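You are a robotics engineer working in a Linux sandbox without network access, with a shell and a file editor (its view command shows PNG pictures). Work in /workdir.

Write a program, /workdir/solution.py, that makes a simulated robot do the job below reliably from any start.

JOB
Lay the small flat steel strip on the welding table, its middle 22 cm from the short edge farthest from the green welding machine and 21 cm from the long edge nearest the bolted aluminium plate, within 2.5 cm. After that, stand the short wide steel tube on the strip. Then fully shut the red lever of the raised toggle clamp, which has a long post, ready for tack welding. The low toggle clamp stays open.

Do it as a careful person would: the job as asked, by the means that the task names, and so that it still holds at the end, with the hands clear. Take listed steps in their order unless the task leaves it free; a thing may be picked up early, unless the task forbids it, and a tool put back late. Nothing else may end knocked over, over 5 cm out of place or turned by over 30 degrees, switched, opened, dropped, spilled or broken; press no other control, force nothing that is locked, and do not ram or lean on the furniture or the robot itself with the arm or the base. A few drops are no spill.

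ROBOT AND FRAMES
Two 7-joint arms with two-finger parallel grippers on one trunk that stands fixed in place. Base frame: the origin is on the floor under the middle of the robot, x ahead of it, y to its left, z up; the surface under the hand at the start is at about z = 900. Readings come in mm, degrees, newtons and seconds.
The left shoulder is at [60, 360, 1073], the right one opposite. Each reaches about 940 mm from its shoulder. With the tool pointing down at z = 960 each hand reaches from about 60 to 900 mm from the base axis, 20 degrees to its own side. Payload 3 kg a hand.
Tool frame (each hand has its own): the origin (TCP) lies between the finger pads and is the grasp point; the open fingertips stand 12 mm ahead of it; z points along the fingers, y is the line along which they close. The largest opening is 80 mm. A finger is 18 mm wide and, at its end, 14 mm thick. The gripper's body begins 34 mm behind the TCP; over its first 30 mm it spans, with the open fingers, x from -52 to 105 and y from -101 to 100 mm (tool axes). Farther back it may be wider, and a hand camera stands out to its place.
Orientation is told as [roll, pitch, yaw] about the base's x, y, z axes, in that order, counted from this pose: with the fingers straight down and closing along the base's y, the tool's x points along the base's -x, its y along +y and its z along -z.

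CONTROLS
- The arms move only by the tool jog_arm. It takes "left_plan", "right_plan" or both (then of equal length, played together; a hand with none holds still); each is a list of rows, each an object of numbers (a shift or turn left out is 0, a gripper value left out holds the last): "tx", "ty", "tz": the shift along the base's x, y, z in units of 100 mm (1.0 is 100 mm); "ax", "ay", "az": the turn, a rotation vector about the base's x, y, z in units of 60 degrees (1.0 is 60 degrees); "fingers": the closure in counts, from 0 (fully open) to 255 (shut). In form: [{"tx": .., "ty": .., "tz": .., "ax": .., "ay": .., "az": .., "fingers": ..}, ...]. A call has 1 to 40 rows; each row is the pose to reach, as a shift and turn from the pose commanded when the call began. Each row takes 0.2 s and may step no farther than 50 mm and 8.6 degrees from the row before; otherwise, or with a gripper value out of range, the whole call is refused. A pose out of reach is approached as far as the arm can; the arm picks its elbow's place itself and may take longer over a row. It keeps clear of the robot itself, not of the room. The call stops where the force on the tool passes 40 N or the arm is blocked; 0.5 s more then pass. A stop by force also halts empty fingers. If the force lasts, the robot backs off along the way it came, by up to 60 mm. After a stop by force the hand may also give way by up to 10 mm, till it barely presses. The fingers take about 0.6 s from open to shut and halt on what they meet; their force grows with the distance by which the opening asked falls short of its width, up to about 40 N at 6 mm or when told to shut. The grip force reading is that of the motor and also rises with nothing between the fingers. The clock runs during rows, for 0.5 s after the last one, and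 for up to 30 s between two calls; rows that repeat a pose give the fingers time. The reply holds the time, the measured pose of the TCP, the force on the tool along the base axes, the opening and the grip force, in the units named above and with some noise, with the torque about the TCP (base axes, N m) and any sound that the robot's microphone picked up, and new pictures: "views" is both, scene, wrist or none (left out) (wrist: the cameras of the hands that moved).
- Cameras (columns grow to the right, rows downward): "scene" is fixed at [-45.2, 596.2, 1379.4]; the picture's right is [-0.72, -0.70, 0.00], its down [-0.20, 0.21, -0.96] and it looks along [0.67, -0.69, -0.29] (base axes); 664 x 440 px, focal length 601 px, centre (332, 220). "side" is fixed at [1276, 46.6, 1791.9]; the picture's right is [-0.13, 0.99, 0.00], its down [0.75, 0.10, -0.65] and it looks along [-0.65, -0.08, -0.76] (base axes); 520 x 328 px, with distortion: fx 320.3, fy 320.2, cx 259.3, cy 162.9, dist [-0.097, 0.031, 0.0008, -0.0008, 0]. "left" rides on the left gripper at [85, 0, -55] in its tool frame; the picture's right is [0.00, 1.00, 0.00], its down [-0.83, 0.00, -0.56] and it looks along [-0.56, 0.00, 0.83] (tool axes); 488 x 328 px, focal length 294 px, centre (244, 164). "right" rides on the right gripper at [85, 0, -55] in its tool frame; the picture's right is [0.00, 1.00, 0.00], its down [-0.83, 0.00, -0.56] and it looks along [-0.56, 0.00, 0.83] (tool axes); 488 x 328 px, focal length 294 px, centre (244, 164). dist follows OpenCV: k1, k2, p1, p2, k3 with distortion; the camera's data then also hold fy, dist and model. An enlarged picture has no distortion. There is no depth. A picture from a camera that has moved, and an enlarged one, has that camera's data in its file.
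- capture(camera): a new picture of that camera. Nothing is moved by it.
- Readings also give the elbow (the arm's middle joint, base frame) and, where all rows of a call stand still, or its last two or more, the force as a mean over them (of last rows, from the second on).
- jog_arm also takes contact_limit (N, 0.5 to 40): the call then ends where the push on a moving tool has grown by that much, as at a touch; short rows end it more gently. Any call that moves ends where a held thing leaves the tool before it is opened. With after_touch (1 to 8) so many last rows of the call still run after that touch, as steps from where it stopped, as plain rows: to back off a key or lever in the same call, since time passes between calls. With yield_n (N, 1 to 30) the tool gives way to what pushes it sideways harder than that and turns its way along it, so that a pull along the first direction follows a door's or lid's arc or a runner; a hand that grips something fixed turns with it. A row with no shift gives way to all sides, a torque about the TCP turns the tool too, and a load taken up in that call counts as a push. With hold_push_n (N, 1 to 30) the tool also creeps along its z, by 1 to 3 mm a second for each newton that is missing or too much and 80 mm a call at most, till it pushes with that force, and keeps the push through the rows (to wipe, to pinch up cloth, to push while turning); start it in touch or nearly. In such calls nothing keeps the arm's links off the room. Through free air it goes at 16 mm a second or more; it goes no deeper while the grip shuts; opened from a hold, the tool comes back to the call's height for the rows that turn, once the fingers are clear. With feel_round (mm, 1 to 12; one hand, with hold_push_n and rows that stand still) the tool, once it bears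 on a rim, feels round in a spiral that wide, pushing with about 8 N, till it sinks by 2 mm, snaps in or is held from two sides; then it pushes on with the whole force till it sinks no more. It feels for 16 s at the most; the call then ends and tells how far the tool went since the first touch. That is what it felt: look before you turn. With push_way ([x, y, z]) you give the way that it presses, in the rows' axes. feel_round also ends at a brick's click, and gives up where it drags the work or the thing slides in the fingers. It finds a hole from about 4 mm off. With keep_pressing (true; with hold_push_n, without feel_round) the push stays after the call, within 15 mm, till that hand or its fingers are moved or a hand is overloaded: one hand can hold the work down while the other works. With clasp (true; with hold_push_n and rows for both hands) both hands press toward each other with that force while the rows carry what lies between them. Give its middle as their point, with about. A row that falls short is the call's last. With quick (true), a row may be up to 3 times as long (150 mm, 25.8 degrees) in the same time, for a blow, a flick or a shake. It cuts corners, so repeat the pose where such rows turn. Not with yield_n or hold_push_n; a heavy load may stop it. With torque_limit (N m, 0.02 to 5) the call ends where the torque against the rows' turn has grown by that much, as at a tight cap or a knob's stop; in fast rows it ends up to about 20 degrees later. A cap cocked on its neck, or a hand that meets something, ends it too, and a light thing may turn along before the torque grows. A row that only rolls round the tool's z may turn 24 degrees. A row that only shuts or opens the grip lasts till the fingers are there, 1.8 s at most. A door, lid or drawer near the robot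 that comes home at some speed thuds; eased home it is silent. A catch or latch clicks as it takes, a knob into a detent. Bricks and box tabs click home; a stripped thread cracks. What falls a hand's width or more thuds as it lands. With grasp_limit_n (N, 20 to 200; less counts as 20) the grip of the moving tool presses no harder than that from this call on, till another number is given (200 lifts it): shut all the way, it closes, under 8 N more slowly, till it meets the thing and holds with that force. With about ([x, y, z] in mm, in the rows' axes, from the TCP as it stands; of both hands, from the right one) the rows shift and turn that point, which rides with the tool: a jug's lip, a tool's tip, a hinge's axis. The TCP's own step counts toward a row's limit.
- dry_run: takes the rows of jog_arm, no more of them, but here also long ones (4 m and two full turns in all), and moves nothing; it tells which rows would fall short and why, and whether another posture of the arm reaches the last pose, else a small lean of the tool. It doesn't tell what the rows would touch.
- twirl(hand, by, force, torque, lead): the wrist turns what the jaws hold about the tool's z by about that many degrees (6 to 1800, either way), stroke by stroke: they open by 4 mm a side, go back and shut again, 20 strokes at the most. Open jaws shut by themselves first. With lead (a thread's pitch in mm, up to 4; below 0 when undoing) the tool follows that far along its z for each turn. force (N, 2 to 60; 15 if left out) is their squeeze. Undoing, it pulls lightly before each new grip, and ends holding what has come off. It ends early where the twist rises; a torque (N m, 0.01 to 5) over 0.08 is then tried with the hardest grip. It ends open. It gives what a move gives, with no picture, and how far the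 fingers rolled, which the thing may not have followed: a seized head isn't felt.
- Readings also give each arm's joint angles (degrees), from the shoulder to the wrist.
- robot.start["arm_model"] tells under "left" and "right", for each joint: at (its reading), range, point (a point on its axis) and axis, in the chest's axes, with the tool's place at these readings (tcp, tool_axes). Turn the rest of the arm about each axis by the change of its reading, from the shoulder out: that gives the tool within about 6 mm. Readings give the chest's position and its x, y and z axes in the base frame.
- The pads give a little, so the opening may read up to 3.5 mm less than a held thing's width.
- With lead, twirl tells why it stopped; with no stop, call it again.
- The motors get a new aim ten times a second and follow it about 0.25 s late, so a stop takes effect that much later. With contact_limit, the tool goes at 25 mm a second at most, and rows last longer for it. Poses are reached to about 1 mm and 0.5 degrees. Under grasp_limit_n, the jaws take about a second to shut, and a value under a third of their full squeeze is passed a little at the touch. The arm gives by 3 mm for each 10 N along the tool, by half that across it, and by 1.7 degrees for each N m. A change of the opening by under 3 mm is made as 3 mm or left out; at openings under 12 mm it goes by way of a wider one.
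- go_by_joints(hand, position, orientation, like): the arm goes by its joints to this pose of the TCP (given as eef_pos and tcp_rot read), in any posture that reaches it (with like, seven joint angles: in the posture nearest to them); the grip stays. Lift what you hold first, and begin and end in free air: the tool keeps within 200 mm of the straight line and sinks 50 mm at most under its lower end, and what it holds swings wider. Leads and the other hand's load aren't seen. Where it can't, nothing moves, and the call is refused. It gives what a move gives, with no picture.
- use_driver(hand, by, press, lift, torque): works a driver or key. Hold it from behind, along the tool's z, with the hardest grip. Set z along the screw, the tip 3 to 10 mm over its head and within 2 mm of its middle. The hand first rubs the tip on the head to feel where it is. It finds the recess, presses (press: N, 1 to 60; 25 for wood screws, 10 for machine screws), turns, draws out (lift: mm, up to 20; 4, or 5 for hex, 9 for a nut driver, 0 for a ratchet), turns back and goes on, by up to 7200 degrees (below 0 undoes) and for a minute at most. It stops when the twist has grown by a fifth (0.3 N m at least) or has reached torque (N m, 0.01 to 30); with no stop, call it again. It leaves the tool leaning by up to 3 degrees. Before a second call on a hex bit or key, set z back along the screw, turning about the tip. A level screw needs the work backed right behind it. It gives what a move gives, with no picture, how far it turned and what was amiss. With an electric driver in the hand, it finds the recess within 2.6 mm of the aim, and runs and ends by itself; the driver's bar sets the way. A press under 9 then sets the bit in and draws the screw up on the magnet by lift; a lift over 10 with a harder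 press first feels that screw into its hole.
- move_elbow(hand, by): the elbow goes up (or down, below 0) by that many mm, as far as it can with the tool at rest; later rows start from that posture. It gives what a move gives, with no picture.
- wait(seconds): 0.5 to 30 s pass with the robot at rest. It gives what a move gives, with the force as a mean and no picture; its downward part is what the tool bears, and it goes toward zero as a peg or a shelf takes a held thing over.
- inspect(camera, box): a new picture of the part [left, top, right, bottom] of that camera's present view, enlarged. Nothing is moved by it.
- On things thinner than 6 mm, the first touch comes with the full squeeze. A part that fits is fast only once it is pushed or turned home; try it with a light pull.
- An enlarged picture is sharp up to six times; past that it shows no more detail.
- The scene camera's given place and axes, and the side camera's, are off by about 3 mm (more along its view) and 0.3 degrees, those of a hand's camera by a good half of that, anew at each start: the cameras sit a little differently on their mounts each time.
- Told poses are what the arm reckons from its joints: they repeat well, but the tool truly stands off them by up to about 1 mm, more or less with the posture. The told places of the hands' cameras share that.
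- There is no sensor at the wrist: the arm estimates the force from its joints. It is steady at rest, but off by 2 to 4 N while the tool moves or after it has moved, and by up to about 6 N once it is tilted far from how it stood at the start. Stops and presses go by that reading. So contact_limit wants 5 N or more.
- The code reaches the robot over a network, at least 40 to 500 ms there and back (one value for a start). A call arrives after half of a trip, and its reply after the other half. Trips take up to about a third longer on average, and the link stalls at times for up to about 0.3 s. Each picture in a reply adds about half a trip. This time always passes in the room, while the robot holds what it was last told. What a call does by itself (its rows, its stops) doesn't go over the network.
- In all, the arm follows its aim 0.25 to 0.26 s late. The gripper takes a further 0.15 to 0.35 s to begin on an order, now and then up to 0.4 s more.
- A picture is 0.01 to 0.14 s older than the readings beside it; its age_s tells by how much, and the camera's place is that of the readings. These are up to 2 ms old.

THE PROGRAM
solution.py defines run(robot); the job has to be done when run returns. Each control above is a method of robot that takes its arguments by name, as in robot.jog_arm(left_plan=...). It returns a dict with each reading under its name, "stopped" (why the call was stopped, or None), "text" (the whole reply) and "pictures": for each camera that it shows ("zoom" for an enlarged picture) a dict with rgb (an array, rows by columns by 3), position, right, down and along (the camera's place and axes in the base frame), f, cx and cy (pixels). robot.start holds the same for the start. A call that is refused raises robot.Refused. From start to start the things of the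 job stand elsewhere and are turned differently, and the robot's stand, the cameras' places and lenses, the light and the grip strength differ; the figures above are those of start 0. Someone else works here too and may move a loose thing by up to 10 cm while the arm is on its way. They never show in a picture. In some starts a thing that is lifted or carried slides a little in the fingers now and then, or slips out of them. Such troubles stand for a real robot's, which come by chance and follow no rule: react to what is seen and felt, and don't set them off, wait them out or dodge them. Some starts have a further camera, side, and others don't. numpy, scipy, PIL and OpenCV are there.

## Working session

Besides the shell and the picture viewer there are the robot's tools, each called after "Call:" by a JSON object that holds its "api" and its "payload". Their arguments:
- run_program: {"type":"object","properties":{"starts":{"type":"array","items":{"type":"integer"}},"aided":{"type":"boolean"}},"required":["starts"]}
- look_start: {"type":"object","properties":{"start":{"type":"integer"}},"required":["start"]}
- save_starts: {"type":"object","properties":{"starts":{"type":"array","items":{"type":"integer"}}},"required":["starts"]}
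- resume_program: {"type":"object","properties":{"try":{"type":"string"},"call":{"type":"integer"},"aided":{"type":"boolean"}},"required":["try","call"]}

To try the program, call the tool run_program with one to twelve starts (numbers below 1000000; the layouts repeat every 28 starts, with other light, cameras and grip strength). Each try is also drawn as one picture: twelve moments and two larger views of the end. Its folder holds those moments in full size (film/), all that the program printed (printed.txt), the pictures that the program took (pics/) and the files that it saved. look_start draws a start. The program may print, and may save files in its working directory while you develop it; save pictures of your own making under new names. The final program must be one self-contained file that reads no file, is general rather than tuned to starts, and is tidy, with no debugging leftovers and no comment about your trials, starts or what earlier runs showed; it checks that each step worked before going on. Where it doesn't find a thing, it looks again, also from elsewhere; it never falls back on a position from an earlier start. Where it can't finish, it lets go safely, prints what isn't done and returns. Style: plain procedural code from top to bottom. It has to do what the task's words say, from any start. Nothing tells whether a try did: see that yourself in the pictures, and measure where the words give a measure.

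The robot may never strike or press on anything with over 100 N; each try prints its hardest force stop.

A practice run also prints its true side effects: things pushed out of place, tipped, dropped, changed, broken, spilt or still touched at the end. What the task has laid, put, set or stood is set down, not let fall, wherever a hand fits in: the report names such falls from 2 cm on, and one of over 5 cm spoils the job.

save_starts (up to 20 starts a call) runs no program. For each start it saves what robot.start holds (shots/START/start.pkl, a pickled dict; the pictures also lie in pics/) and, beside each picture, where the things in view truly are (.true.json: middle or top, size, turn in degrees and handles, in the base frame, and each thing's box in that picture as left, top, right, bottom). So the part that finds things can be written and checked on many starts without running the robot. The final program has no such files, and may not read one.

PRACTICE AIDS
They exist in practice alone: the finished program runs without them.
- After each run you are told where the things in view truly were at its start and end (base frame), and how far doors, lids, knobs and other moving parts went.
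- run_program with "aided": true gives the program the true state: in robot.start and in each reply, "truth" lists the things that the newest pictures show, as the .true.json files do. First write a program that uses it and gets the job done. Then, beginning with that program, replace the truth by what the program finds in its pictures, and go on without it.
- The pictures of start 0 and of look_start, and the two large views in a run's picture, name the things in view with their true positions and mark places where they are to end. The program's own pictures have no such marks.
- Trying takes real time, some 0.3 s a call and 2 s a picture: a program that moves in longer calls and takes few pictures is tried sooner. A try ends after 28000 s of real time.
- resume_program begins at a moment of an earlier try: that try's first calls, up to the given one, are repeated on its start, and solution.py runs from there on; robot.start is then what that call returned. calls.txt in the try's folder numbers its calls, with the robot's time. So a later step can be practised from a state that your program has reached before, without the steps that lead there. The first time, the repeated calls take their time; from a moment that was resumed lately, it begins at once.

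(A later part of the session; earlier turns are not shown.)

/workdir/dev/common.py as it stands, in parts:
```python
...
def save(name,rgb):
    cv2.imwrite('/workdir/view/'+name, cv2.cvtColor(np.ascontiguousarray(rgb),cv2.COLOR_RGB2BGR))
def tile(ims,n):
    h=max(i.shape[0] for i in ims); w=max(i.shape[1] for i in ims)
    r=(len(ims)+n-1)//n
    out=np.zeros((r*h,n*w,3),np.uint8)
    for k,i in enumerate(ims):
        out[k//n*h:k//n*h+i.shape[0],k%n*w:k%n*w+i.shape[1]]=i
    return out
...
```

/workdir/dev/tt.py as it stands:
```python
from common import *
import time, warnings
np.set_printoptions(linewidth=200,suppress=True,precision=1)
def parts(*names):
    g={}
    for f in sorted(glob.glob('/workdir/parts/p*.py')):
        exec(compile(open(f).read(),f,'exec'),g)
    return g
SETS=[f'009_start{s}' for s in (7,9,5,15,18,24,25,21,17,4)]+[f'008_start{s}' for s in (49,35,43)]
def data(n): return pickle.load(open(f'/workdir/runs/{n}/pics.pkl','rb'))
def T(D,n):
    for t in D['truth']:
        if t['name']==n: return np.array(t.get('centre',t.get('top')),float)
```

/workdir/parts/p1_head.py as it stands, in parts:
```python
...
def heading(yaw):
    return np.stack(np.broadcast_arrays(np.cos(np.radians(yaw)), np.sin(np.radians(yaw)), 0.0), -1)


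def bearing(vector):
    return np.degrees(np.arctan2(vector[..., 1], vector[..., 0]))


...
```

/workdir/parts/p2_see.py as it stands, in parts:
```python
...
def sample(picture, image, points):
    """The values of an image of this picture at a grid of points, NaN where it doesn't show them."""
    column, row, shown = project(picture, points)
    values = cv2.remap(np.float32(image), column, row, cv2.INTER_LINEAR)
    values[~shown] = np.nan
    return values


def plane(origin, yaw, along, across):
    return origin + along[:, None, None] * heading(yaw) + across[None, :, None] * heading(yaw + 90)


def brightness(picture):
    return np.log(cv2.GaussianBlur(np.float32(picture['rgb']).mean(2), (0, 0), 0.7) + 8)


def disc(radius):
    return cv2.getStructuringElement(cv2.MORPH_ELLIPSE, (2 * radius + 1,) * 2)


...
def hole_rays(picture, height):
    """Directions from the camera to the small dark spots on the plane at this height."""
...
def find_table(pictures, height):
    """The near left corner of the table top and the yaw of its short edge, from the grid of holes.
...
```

View /workdir/view/a.png

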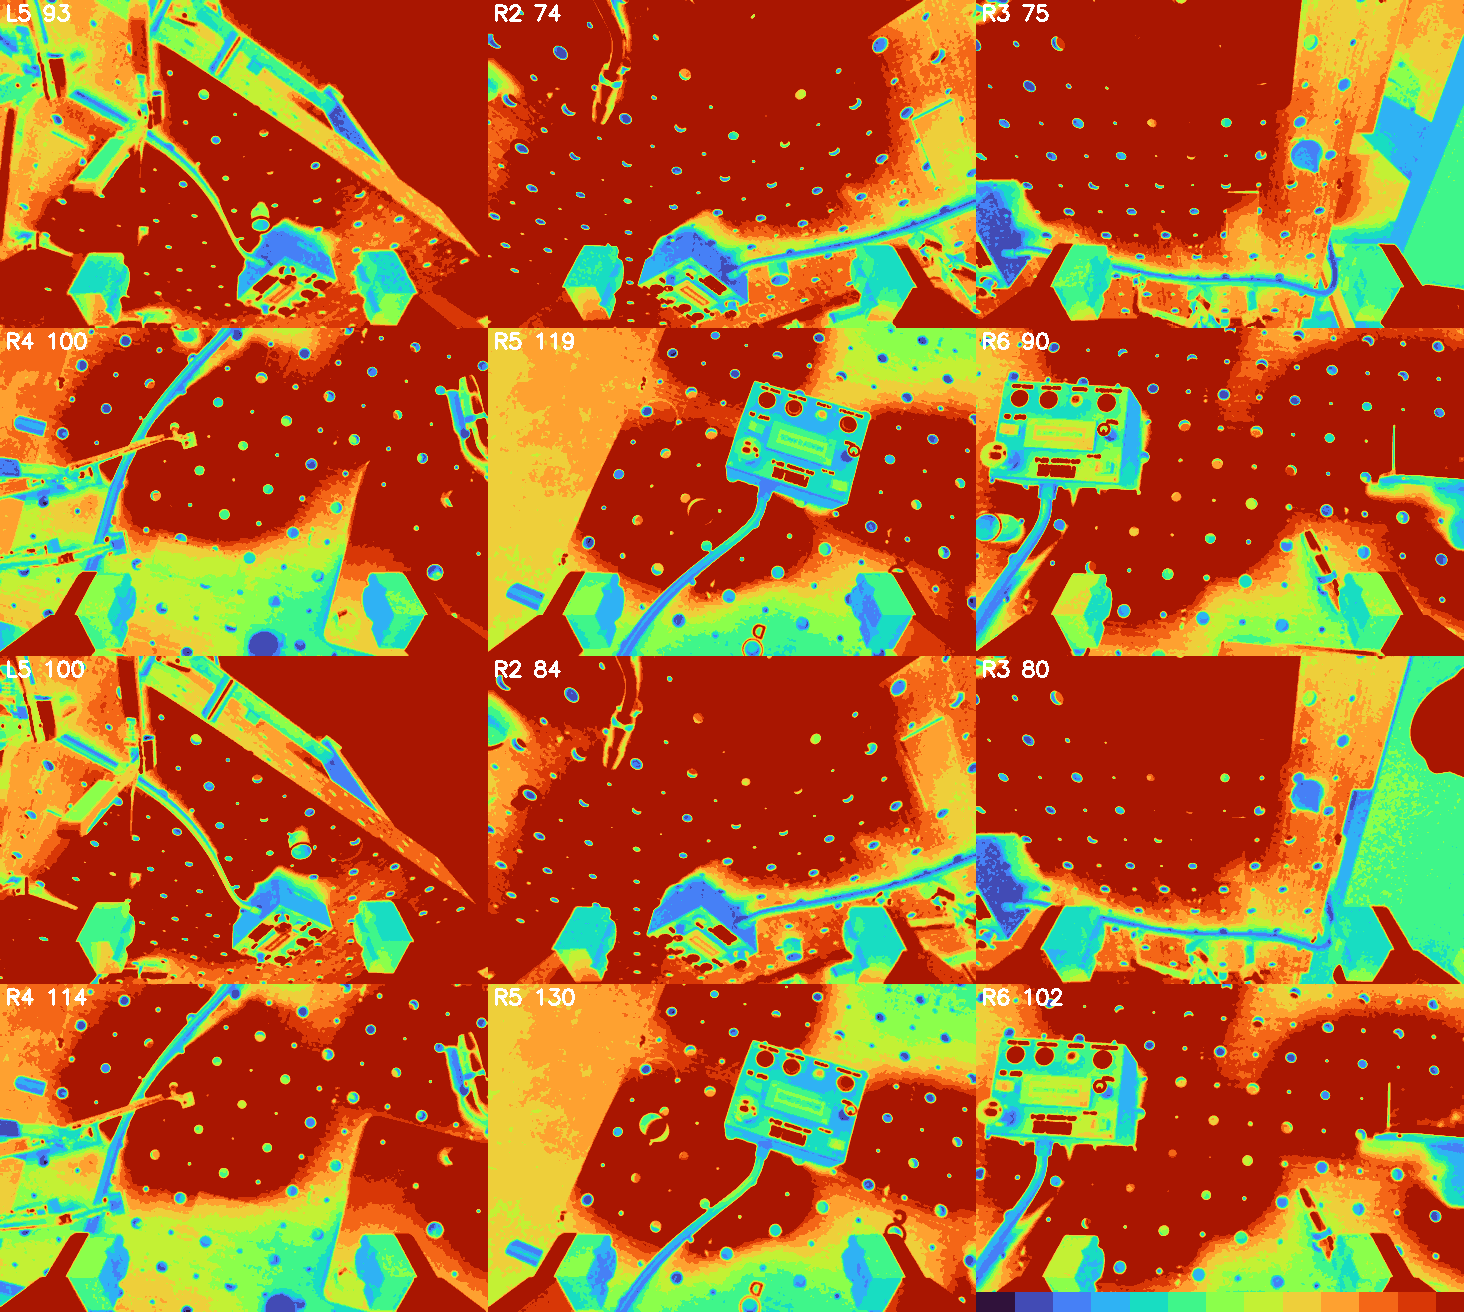

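```bash
cd /workdir/dev && cat > t3.py <<'E'
from tt import *
import sys
globals().update(parts())
def clutter(picture, table):
    rgb=np.float32(picture['rgb'])
    light=brightness(picture)
    scale=picture['f']/(picture['position'][2]-table['z'])
    k=int(190*scale)|1
    bg=cv2.morphologyEx(np.minimum(light,np.log(150)),cv2.MORPH_CLOSE,np.ones((k,k),np.uint8))
    k2=int(40*scale)|1
    bg2=cv2.morphologyEx(light,cv2.MORPH_CLOSE,disc(k2//2))
    sm=cv2.GaussianBlur(rgb,(0,0),1)
    sat=(sm.max(2)-sm.min(2))/(sm.max(2)+15)
    m=(bg-light>0.6)|(bg2-light>0.45)|(sat>0.38)
    m=cv2.morphologyEx(np.uint8(m),cv2.MORPH_CLOSE,disc(max(1,int(5*scale))))
    lab,n=ndimage.label(m==0); a=np.bincount(lab.ravel())
    return (m>0)|(a[lab]<(45*scale)**2)
if __name__=='__main__':
  out=[]
  for n in sys.argv[1:]:
    D=data(n); off=D['off']; c=off+[435,220,900]; table={'z':900}
    g=plane(c,0,np.arange(-40,720,4.),np.arange(-680,80,4.))
    zs=np.arange(10,130,4.)
    G=(g[None]+zs[:,None,None,None]*UP).reshape(-1,g.shape[1],3)
    seen=0;hit=0
    t0=time.time()
    for p in D['pics']:
        m=clutter(p,table)
        v=sample(p,m,G); seen=seen+np.isfinite(v); hit=hit+np.nan_to_num(v)
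        if len(sys.argv)==2: out.append(np.where(m[...,None],p['rgb']//2+np.uint8([0,100,0]),p['rgb']))
    occ=((hit>=0.75*seen)&(seen>=2)).reshape(len(zs),*g.shape[:2])
    H=(occ*zs[:,None,None]).max(0)[::-1,::-1]
    im=cv2.applyColorMap(np.clip(H*2,0,255).astype('u1'),cv2.COLORMAP_TURBO)[...,::-1]
    out.append(cv2.resize(im,(328,328) if len(sys.argv)==2 else (380,380),interpolation=cv2.INTER_NEAREST)); print(time.time()-t0)
  save('a.png',tile(out,3 if len(sys.argv)==2 else 4))
E
python t3.py 009_start7
```

```text
1.4560482501983643
```

View /workdir/view/a.png

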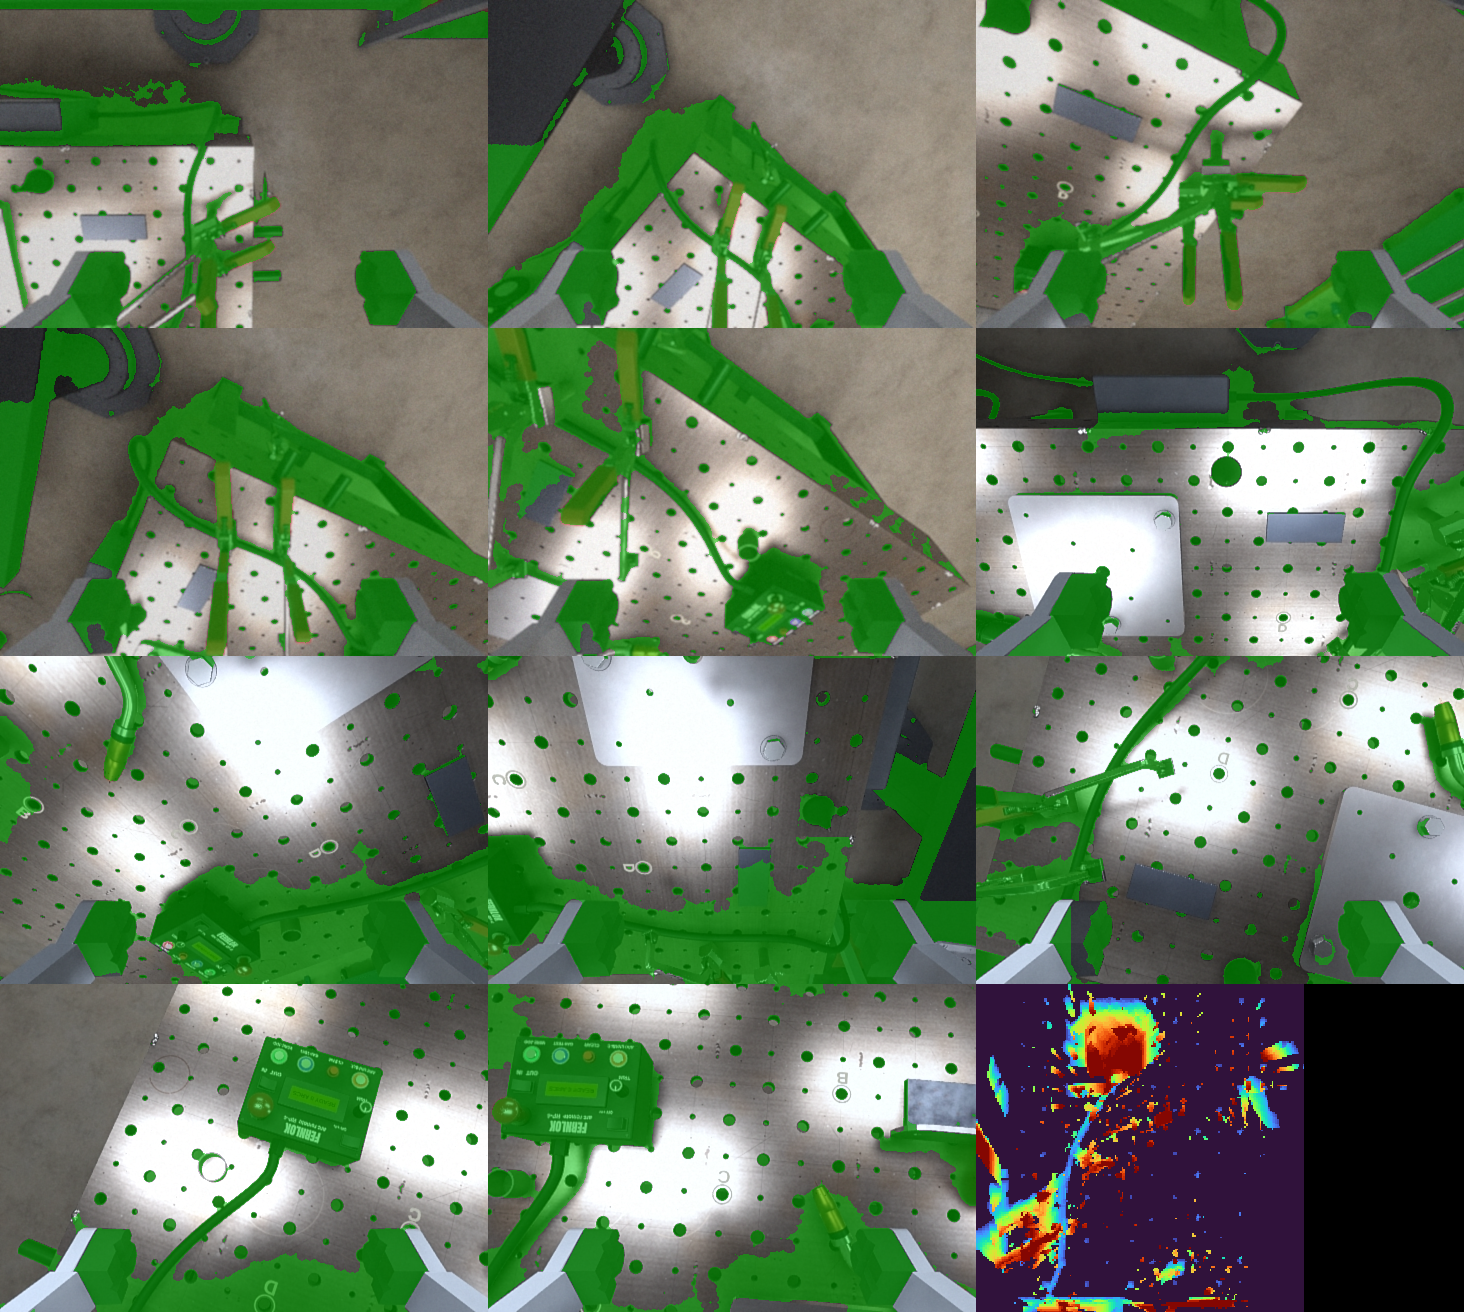

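```bash
cd /workdir/dev && cat > t4.py <<'E'
from tt import *
import sys
warnings.simplefilter('ignore')
globals().update(parts())
out=[]
for n in sys.argv[1:]:
    D=data(n); off=D['off']; c=off+[435,220,900]
    g=plane(c,0,np.arange(-20,720,2.),np.arange(-700,40,2.))
    for z,kind in ((9,'thin'),(9,'wide'),(35,'wide'),(66,'wide')):
        S=[]
        for p in D['pics']:
            L=brightness(p); scale=p['f']/(p['position'][2]-900)
            if kind=='thin':
                d=cv2.morphologyEx(L,cv2.MORPH_BLACKHAT,disc(int(20*scale)))
            else:
                ref=np.nanpercentile(sample(p,L,g[20::4,:-30:4]),35)
                d=ref-cv2.morphologyEx(L,cv2.MORPH_OPEN,disc(int(7*scale)))
            S.append(sample(p,d,g+z*UP))
        S=np.sort(np.stack(S),0); k=np.isfinite(S).sum(0)
        f=np.take_along_axis(S,(np.maximum(k-1,0)//4)[None],0)[0]; f[k<2]=0
        out.append(cv2.applyColorMap(np.clip(np.nan_to_num(f)*200,0,255).astype('u1')[::-1,::-1]//20*20,cv2.COLORMAP_TURBO)[...,::-1].copy())
bar=cv2.applyColorMap(np.tile((np.arange(370)*255/370).astype('u1')//20*20,(20,1)),cv2.COLORMAP_TURBO)[...,::-1]
out[-1][-20:]=bar
save('a.png',tile(out,4))
E
python t4.py 009_start7 009_start24 009_start18
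```

```text
(no output)
```

View /workdir/view/a.png

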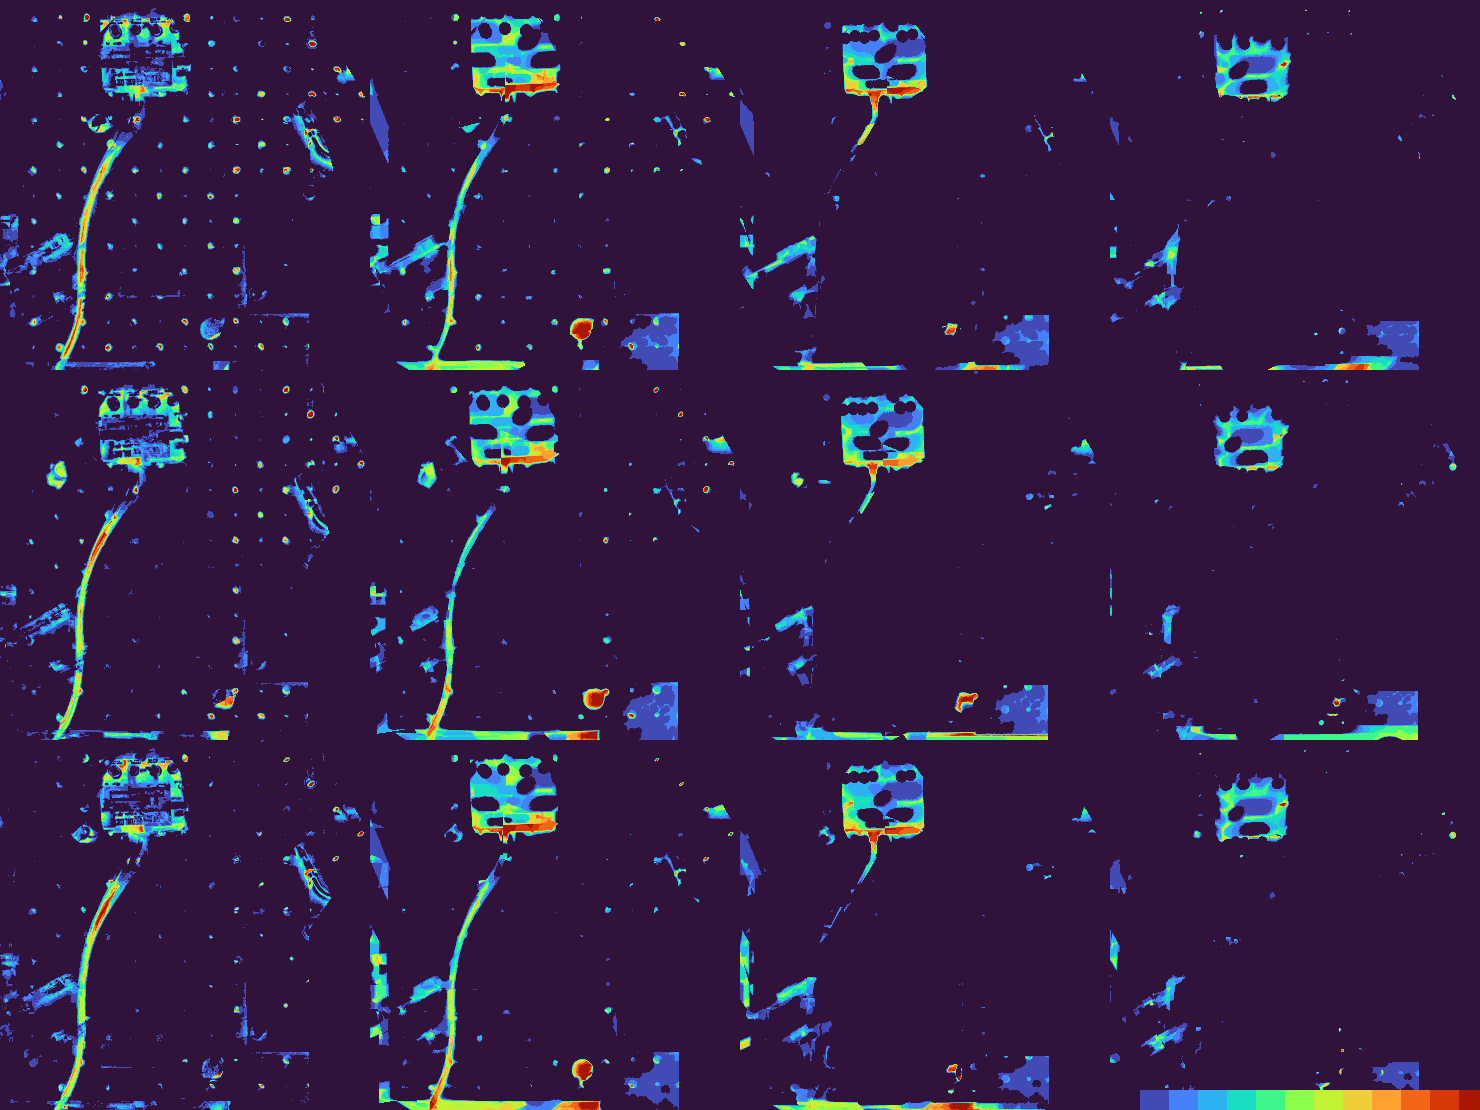

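```bash
cd /workdir/dev && cat > t5.py <<'E'
from tt import *
import sys
warnings.simplefilter('ignore')
globals().update(parts())
def redness(p):
    rgb=cv2.GaussianBlur(np.float32(p['rgb']),(0,0),0.7)
    return np.clip(((rgb[...,0]-rgb[...,1])/(rgb[...,0]+15)-0.2)/0.2,0,1)
out=[]
for n in sys.argv[1:]:
  D=data(n); off=D['off']
  for A,yaw in (((563,141,977),117),((665,141,929),118)):
    A=off+A
    us=np.arange(-170,150,1.5); vs=np.arange(-30,30.1,1.5); zs=np.arange(-40,200,1.5)
    G=(plane(A,yaw,us,vs)[None]+zs[:,None,None,None]*UP).reshape(-1,len(vs),3)
    S=np.sort(np.stack([sample(p,redness(p),G) for p in D['pics']]),0); k=np.isfinite(S).sum(0)
    f=np.take_along_axis(S,(np.maximum(k-1,0)//3)[None],0)[0]; f[k<3]=0
    f=f.reshape(len(zs),len(us),len(vs))
    lab,m=ndimage.label(f>.5)
    for i in range(1,m+1):
        I=np.argwhere(lab==i)
        if len(I)>300:
            X=np.c_[us[I[:,1]],vs[I[:,2]],zs[I[:,0]]]; w,V=np.linalg.eigh(np.cov(X.T)); print(n,len(I),X.mean(0),X.min(0),X.max(0),(V[:,2]*100))
    im=np.vstack([f.max(2)[::-1],f.max(0).T]); out.append(cv2.resize(np.repeat((np.nan_to_num(im)*255).astype('u1')[...,None],3,2),None,fx=1.7,fy=1.7))
save('a.png',tile(out,4))
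E
python t5.py 009_start7 009_start24 009_start18 009_start9
```

```text
Traceback (most recent call last):
  File "/workdir/dev/t5.py", line 15, in <module>
    S=np.sort(np.stack([sample(p,redness(p),G) for p in D['pics']]),0); k=np.isfinite(S).sum(0)
                        ~~~~~~^^^^^^^^^^^^^^^^
  File "/workdir/parts/p2_see.py", line 24, in sample
    values = cv2.remap(np.float32(image), column, row, cv2.INTER_LINEAR)
cv2.error: OpenCV(4.12.0) /io/opencv/modules/imgproc/src/imgwarp.cpp:1713: error: (-215:Assertion failed) dst.cols < SHRT_MAX && dst.rows < SHRT_MAX && src.cols < SHRT_MAX && src.rows < SHRT_MAX in function 'remap'
```

View /workdir/view/a.png

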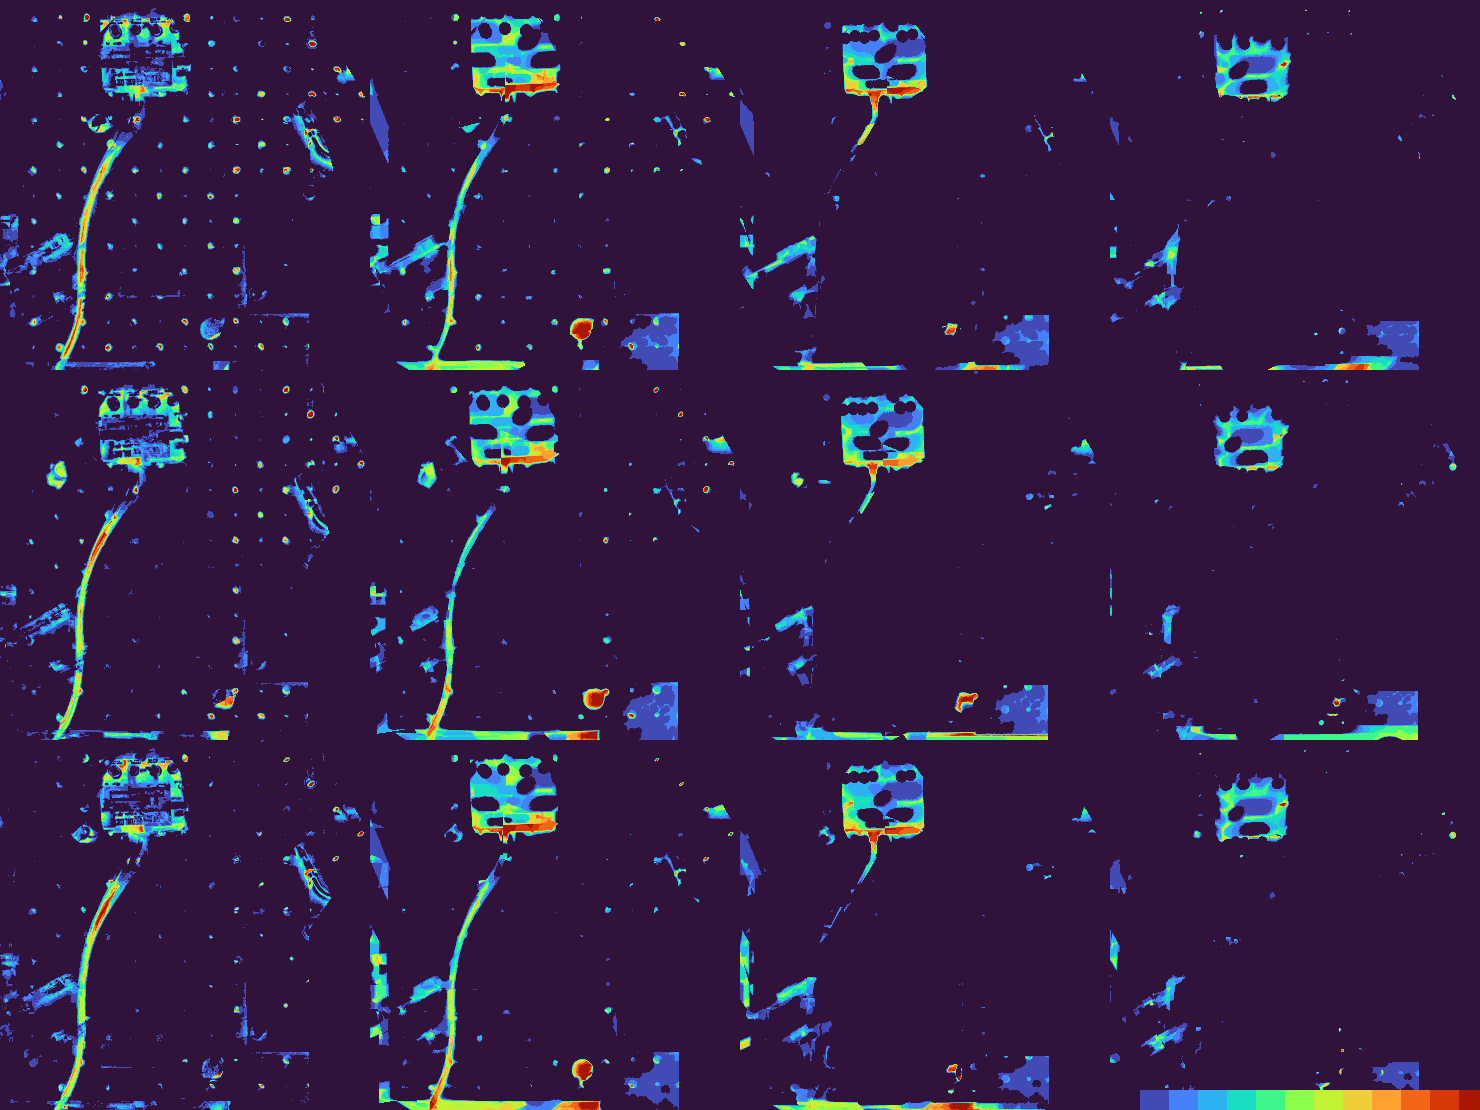

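```bash
cd /workdir/dev && python - <<'E'
s=open('../parts/p2_see.py').read()
s=s.replace('''def plane(origin''','''def fuse(pictures, images, grid, share, least=2):
    """Per grid point, the value that this share of the pictures showing it stay under."""
    values = np.sort([sample(picture, image, grid) for picture, image in zip(pictures, images)], axis=0)
    count = np.isfinite(values).sum(0)
    fused = np.take_along_axis(values, (np.maximum(count - 1, 0) * share).astype(int)[None], 0)[0]
    return np.where(count >= least, fused, np.nan)


def plane(origin''',1)
open('../parts/p2_see.py','w').write(s)
s=open('t5.py').read()
a=s.index("    G=(plane"); b=s.index("    lab,m=")
s=s[:a]+"    R=[redness(p) for p in D['pics']]; f=np.nan_to_num([fuse(D['pics'],R,plane(A,yaw,us,vs)+z*UP,.34,3) for z in zs])\n"+s[b:]
open('t5.py','w').write(s)
E
python t5.py 009_start7 009_start24 009_start18 009_start9
```

```text
009_start7 25135 [86.   1.5 11.4] [ 29.5 -15.  -38.5] [128.5  16.5  54.5] [-99.4  -0.  -10.6]
009_start7 9367 [ 18.5   0.8 133.4] [-2. -9. 77.] [ 35.5  10.5 182. ] [-13.9  -1.6 -99. ]
009_start7 412 [-25.6  -1.7 119.2] [-32.   -4.5 107. ] [-20.    1.5 131. ] [-35.6  -5.4 -93.3]
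009_start7 20366 [89.7  1.2 10.3] [ 28.  -24.  -32.5] [133.  18.  56.] [-99.9   1.4  -4.2]
009_start7 8005 [ 12.    0.8 137.4] [ -9.5 -10.5  90.5] [ 31.   12.  183.5] [ -9.7  -2.3 -99.5]
009_start24 35329 [86.8  0.2  4.6] [ 29.5 -13.5 -40. ] [130.   12.   66.5] [-89.    3.9 -45.4]
009_start24 6529 [ 22.4  -0.8 133.6] [ 11.5 -10.5  83. ] [ 32.5   7.5 180.5] [ 7.  -0.1 99.8]
009_start24 24873 [96.8  0.   8.3] [ 32.5 -19.5 -40. ] [137.5  13.5  81.5] [-97.3  -2.1 -23.1]
009_start24 10091 [ 14.1  -0.8 138.8] [ -9.5 -13.5  86. ] [ 32.5  10.5 188. ] [ -6.7  -0.5 -99.8]
009_start18 33199 [85.1  1.9  6.9] [ 25.  -10.5 -40. ] [136.   12.   72.5] [-85.    3.2 -52.6]
009_start18 5766 [ 17.3   1.9 132.8] [ 5.5 -7.5 86. ] [ 25.   10.5 179. ] [ 6.9  1.6 99.8]
009_start18 24165 [92.4  1.9 10.4] [ 26.5 -15.  -40. ] [140.5  15.   83. ] [-90.6  -4.2 -42.1]
009_start18 8094 [ 11.4   2.3 133.1] [-9.5 -9.  86. ] [ 32.5  12.  180.5] [ -8.2  -0.1 -99.7]
009_start9 26775 [85.4 -1.5  8.8] [ 31.  -22.5 -35.5] [128.5  16.5  60.5] [-99.9   4.   -0.1]
009_start9 10227 [ 19.9  -1.7 135.8] [ -2.  -13.5  80. ] [ 46.   10.5 188. ] [ 5.9  1.1 99.8]
009_start9 415 [-23.3  -6.5 123.6] [-32.   -9.  105.5] [-18.5  -4.5 144.5] [-14.9  -1.2 -98.9]
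009_start9 21685 [90.  -1.5  8.1] [ 29.5 -30.  -37. ] [130.   18.   51.5] [-99.9   3.6  -1. ]
009_start9 10982 [ 12.2  -1.5 142.6] [ -9.5 -15.   89. ] [ 32.5  10.5 191. ] [ -7.8  -0.5 -99.7]
```

View /workdir/view/a.png

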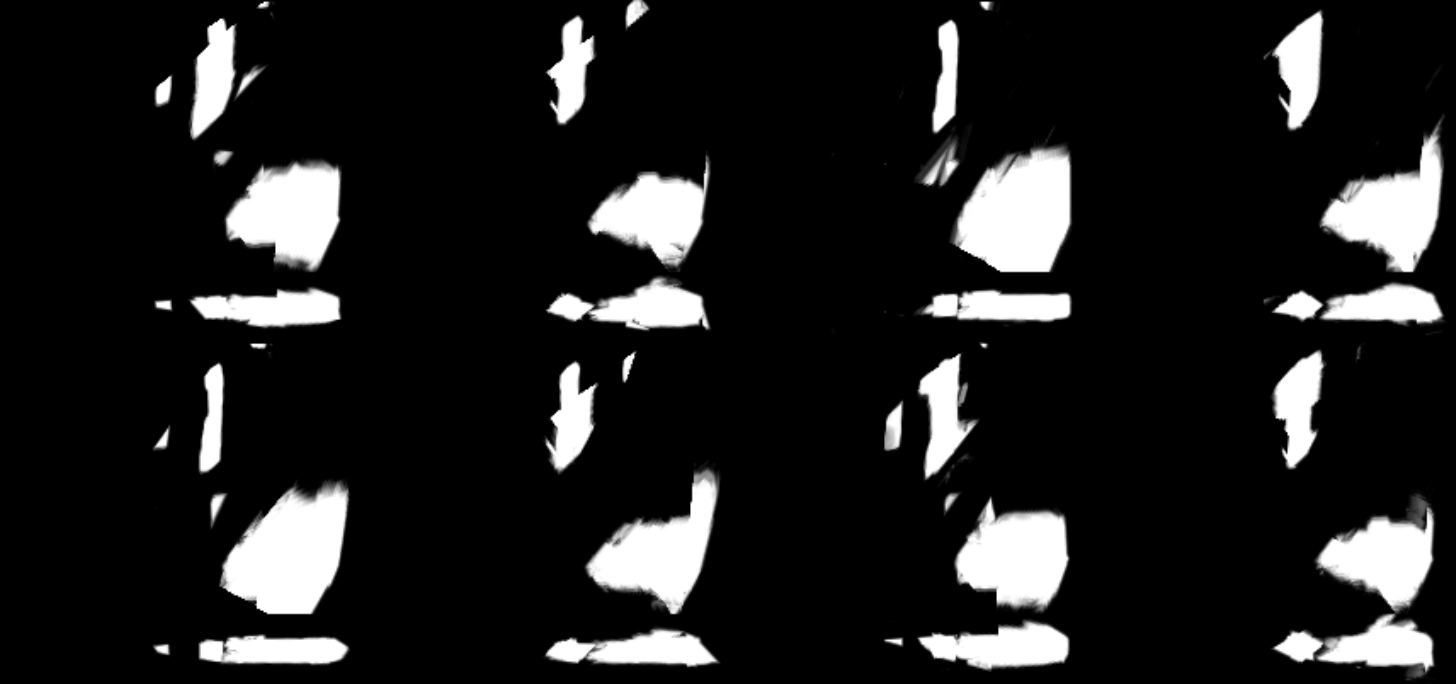

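```bash
cd /workdir/dev && cat > ../parts/p3_things.py <<'E'

# ---------------------------------------------------------------- the clamps
# A clamp's own frame has its origin at the arm's pivot; its parts are (back, up) in that frame.

CLAMP_ARM = [((0, 0), (18, 46), 10), ((18, 46), (-24, 173), 8), ((-24, 173), (-55, 162), 8)]
CLAMP_BODY = [((30, 3), (120, 10), 14), ((-8, -15), (8, -15), 20), ((0, 0), (0, -80), 10)]


def table_grid(table, step, margin):
    along, across = np.arange(-margin, 720.0, step), np.arange(-700.0, margin, step)
    return plane(table['corner'], table['yaw'], along, across)


def redness(picture):
    rgb = cv2.GaussianBlur(np.float32(picture['rgb']), (0, 0), 0.7)
    return np.clip(((rgb[..., 0] - rgb[..., 1]) / (rgb[..., 0] + 15) - 0.2) / 0.2, 0, 1)


def thin_shade(picture, table):
    """How much darker than its surroundings each pixel is, for things under 40 mm wide."""
    scale = picture['f'] / (picture['position'][2] - table['z'])
    return cv2.morphologyEx(brightness(picture), cv2.MORPH_BLACKHAT, disc(int(min(20 * scale, 25))))


def clamp_points(pivot, yaw, parts):
    parts = np.asarray(parts, float)
    points = pivot + parts[..., :1] * heading(yaw) + parts[..., 1:2] * UP
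    return points + parts[..., 2:] * heading(yaw + 90) if parts.shape[-1] == 3 else points


def clamp_arm(opening):
    """The arm and its pad as rods (from, to, radius), opened by this angle."""
    c, s = np.cos(np.radians(opening - 35.6)), np.sin(np.radians(opening - 35.6))
    joints = np.array([(0, 0), (-12, 48), (-120, 127), (-139, 100), (-148, 98), (-135, 95)]) @ [[c, -s], [s, c]]
    return [(joints[0], joints[1], 10), (joints[1], joints[2], 8), (joints[2], joints[3], 8), (joints[4], joints[5], 10)]


def lattice(*axes):
    return np.stack(np.meshgrid(*axes, indexing='ij'), -1).reshape(-1, len(axes)).astype(float)


def agreement(pictures, images, points):
    return np.nanmean([sample(picture, image, points[None]) for picture, image in zip(pictures, images)])


def fit_clamp(pictures, red, shade, pivot, yaw):
    """Lay the clamp's shape over the pictures: first its two red grips, then its steel arm."""
    handle = lattice(np.linspace(32, 130, 15), (-3, 8, 19), (-10, 0, 10))
    lever = lattice((-8, 0, 8), np.linspace(98, 181, 13), (-9, 0, 9))

    def grips(v):
        return clamp_points(v[:3], v[3], np.vstack([handle, lever + [v[4], 0, 0]]))

    guess = np.array([*pivot, yaw, 16.0])
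    for spread in (6.0, 2.0):
        simplex = guess + np.vstack([np.zeros(5), spread * np.eye(5)])
        guess = optimize.minimize(lambda v: -agreement(pictures, red, grips(v)), guess, method='Nelder-Mead',
                                  options={'initial_simplex': simplex, 'xatol': 0.1, 'maxfev': 400}).x

    def arm(opening):
        parts = np.vstack([np.linspace(a, b, 12) for a, b, _ in clamp_arm(opening)[1:]])
        return clamp_points(guess[:3], guess[3], parts)

    opening = max(np.arange(0.0, 50.0, 0.5), key=lambda angle: agreement(pictures, shade, arm(angle)))
    return {'pivot': guess[:3], 'yaw': guess[3], 'lever': guess[4], 'opening': opening,
            'match': agreement(pictures, red, grips(guess))}


def find_clamps(pictures, table):
    """The open clamps, the raised one first: each is an upright red lever above a level red handle."""
    red = [redness(picture) for picture in pictures]
    shade = [np.minimum(thin_shade(picture, table), 0.6) for picture in pictures]
    grid = table_grid(table, 5.0, 150.0)
    heights = np.arange(10.0, 300.0, 5.0)
    labels, count = ndimage.label([fuse(pictures, red, grid + z * UP, 0.3, 3) > 0.5 for z in heights])
    blobs = []
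    for label in np.flatnonzero(np.bincount(labels.ravel())[1:] > 60) + 1:
        layer, i, j = np.nonzero(labels == label)
        blobs.append((grid[i, j] + heights[layer, None] * UP).mean(0))
    clamps = []
    for lever in blobs:
        for handle in blobs:
            if abs(lever[2] - handle[2] - 128) < 35 and abs(np.hypot(*(handle - lever)[:2]) - 72) < 25:
                yaw = bearing(handle - lever)
                clamps.append(fit_clamp(pictures, red, shade, lever - 16 * heading(yaw) - 136 * UP, yaw))
    distinct = []
    for clamp in sorted(clamps, key=lambda c: -c['match']):
        if clamp['match'] > 0.6 and all(np.hypot(*(clamp['pivot'] - c['pivot'])[:2]) > 40 for c in distinct):
            distinct.append(clamp)
    return sorted(distinct, key=lambda c: -c['pivot'][2])

E
cat > t6.py <<'E'
from tt import *
warnings.simplefilter('ignore')
globals().update(parts())
for n in SETS:
    D=data(n); t0=time.time(); off=D['off']
    table=find_table(D['pics'],900.)
    C=find_clamps(D['pics'],table)
    print(n,len(C),*[(c['pivot']-off-A,'%.1f lev %.1f open %.1f m %.2f'%(c['yaw'],c['lever'],c['opening'],c['match']),clamp_points(c['pivot'],c['yaw'],clamp_arm(c['opening'])[2][1])-T(D,nm+' bench clamp pad')) for c,A,nm in zip(C,((563,141,977),(665,141,929)),('raised','low'))],round(time.time()-t0,1))
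E
python t6.py | sed 's/array//g'
```

```text
009_start7 2 (([ 3.3,  2.6, -0. ]), '118.9 lev 16.5 open 33.5 m 0.66', ([ 7.1,  2.7, -2.2])) (([1.4, 2.5, 2. ]), '119.9 lev 7.3 open 19.0 m 0.64', ([ 6.1,  4.3, -0.8])) 2.0
009_start9 2 (([ 4.5, -0.9, -6.5]), '116.1 lev 22.8 open 36.0 m 0.68', ([ 0.3, -0.1, -2.5])) (([ 3.3,  2.1, -1.7]), '119.0 lev 10.9 open 19.0 m 0.68', ([ 5.8,  2.6, -4.6])) 2.3
009_start5 2 (([ 4. ,  5.3, -4.1]), '118.5 lev 16.0 open 36.0 m 0.64', ([ 5. ,  8.8, -0.1])) (([-1.2,  1.3, -0.3]), '117.4 lev 14.9 open 21.0 m 0.61', ([-3.7,  1.5,  2.4])) 2.4
009_start15 2 (([2.1, 6.3, 0.9]), '116.8 lev 14.8 open 32.0 m 0.65', ([ 2.6,  1.9, -5. ])) (([ 3.8,  7.3, -1.3]), '120.1 lev 11.2 open 13.5 m 0.64', ([ 11.3,   5.3, -20. ])) 2.6
009_start18 2 (([ 2.4, -3.3, -3. ]), '118.1 lev 18.5 open 36.0 m 0.66', ([ 2.5, -0.3,  1. ])) (([ 0.3,  3.5, -0.9]), '119.7 lev 10.7 open 19.5 m 0.64', ([ 4.1,  5.4, -2.4])) 2.5
009_start24 2 (([1.5, 3.7, 0.6]), '118.8 lev 17.4 open 34.0 m 0.69', ([ 4.7,  4.5, -0.3])) (([ 2.3,  3. , -4.6]), '119.7 lev 11.1 open 20.0 m 0.67', ([ 5.8,  5.3, -4.7])) 2.4
009_start25 2 (([ 3. ,  3.1, -6.1]), '117.7 lev 15.6 open 32.5 m 0.67', ([  5. ,   0.4, -10.8])) (([ 3.9, -1.2, -1.1]), '117.7 lev 12.4 open 16.0 m 0.65', ([  4.3,  -4.9, -12.5])) 2.5Traceback (most recent call last):
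  File "/workdir/dev/t6.py", line 8, in <module>
    print(n,len(C),*[(c['pivot']-off-A,'%.1f lev %.1f open %.1f m %.2f'%(c['yaw'],c['lever'],c['opening'],c['match']),clamp_points(c['pivot'],c['yaw'],clamp_arm(c['opening'])[2][1])-T(D,nm+' bench clamp pad')) for c,A,nm in zip(C,((563,141,977),(665,141,929)),('raised','low'))],round(time.time()-t0,1))
                                                                                                                      ~~~~~~~~~~~~~~~~~~~~~~~~~~~~~~~~~~~~~~~~~~~~~~~~~~~~~~~~~~~~~~~^~~~~~~~~~~~~~~~~~~~~~~~~~~
TypeError: unsupported operand type(s) for -: 'float' and 'NoneType'
```

```bash
cd /workdir/dev && cat > t7.py <<'E'
from tt import *
warnings.simplefilter('ignore')
globals().update(parts())
for n in SETS[:8]:
    D=data(n); off=D['off']; c=off+[435,220,900]
    obs=[]
    for p in D['pics']:
        r=hole_rays(p,900.); X=p['position']+r
        g=(X-c)[:,:2]/50.8-.5; N=np.round(g); e=(g-N)*50.8; ok=(np.hypot(*e.T)<6)&(N[:,0]>=0)&(N[:,1]<0)
        ax=np.array([p['right'],p['down'],p['along']])
        obs.append((p,ax,r[ok]@ax.T,N[ok],e[ok]))
    if n==SETS[0] or n==SETS[3]: print([ (o[0]['tag'],len(o[3]),np.median(o[4],0)) for o in obs])
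    def res(v,only=None):
        out=[]
        for p,ax,r,N,e in obs:
            w=v[4:10] if p['tag'][0]=='L' else v[10:16]
            rr=Rotation.from_rotvec(np.radians(w[:3])).apply(r)@ax; eye=p['position']+w[3:]@ax
            X=eye+rr*((900+v[2]-eye[2])/rr[:,2])[:,None]
            d=X-c-[v[0],v[1],0]; d=np.c_[d@heading(v[3]),d@heading(v[3]+90)]
            out.append((d-(N+.5)*50.8).ravel())
        return np.concatenate(out+[v[4:]/np.tile([.15,.15,.15,1.5,1.5,1.5],2)*2])
    f=optimize.least_squares(res,np.zeros(16),loss='soft_l1',f_scale=1.)
    print(n,np.round(f.x[:4],2),np.round(f.x[4:7]*100),f.x[7:10],np.round(f.x[10:13]*100),f.x[13:],'mad',np.median(np.abs(res(np.zeros(16)))).round(2),np.median(np.abs(f.fun)).round(2))
E
python t7.py | sed 's/array//g'
```

```text
[('L1', 25, ([ 1.4, -3.7])), ('L2', 15, ([ 0.6, -4.3])), ('L3', 35, ([ 2.2, -3.3])), ('L4', 28, ([-0.2, -4.3])), ('L5', 40, ([ 0.5, -4.3])), ('R1', 54, ([1.6, 1.1])), ('R2', 87, ([0.5, 1.6])), ('R3', 68, ([0.1, 0.5])), ('R4', 65, ([ 1.7, -3.3])), ('R5', 38, ([ 1.9, -2.5])), ('R6', 46, ([ 1.3, -4. ]))]
009_start7 [ 0.9 -1.1  2.8 -0. ] [-1.  3. -5.] [ 1.5  0.1 -0.5] [ 6.  0. -4.] [-2.1  0.4  0.6] mad 1.83 0.35
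009_start9 [ 1.7  0.3  1.6 -0. ] [  4.  11. -11.] [-0.2 -0.7 -2.6] [ 1. -1. -3.] [-1.6 -1.1 -2.1] mad 1.9 0.33
009_start5 [ 2.  -0.5  1.8 -0.1] [-6. -3. 21.] [0.  1.8 0.9] [-2.  1. 19.] [-0.5 -0.3 -0.5] mad 1.35 0.45
[('L1', 43, ([1.2, 1.6])), ('L2', 26, ([2.2, 0.8])), ('L3', 39, ([-0.1,  1.1])), ('L4', 30, ([2.4, 0.5])), ('L5', 58, ([2.1, 1.2])), ('R1', 54, ([ 1.7, -2.6])), ('R2', 66, ([3.7, 0. ])), ('R3', 65, ([4. , 1.6])), ('R4', 66, ([-0.2,  3.4])), ('R5', 58, ([0.1, 3.8])), ('R6', 67, ([1. , 3.7]))]
009_start15 [ 0.9  0.1 -0.1  0.1] [  3.  -3. -19.] [-0.8 -0.1 -0.7] [-3.  9. 20.] [ 2.  -0.8  0.6] mad 1.85 0.3
009_start18 [ 0.7 -1.8  1.4  0.1] [ -2.   4. -25.] [ 1.8  0.7 -1.9] [-18.  13.  -7.] [-1.2  0.3 -3.3] mad 1.76 0.42
009_start24 [-0.3 -0.3  0.3  0. ] [-18. -12.  12.] [ 0.3 -0.2 -3. ] [-4.  5. -5.] [ 0.4 -1.6  1.7] mad 1.3 0.25
009_start25 [ 1.  -0.7 -0.3  0. ] [-4.  1.  7.] [ 0.8  0.4 -0.2] [-19.  -3.   1.] [ 0.3 -0.2 -0. ] mad 1.04 0.41
009_start21 [ 0.2 -2.5 -0.2  0.1] [-1.  8.  5.] [-0.2  2.2 -1.4] [-20.  -6.  -3.] [ 1.7 -1.9  1.1] mad 1.5 0.33
```

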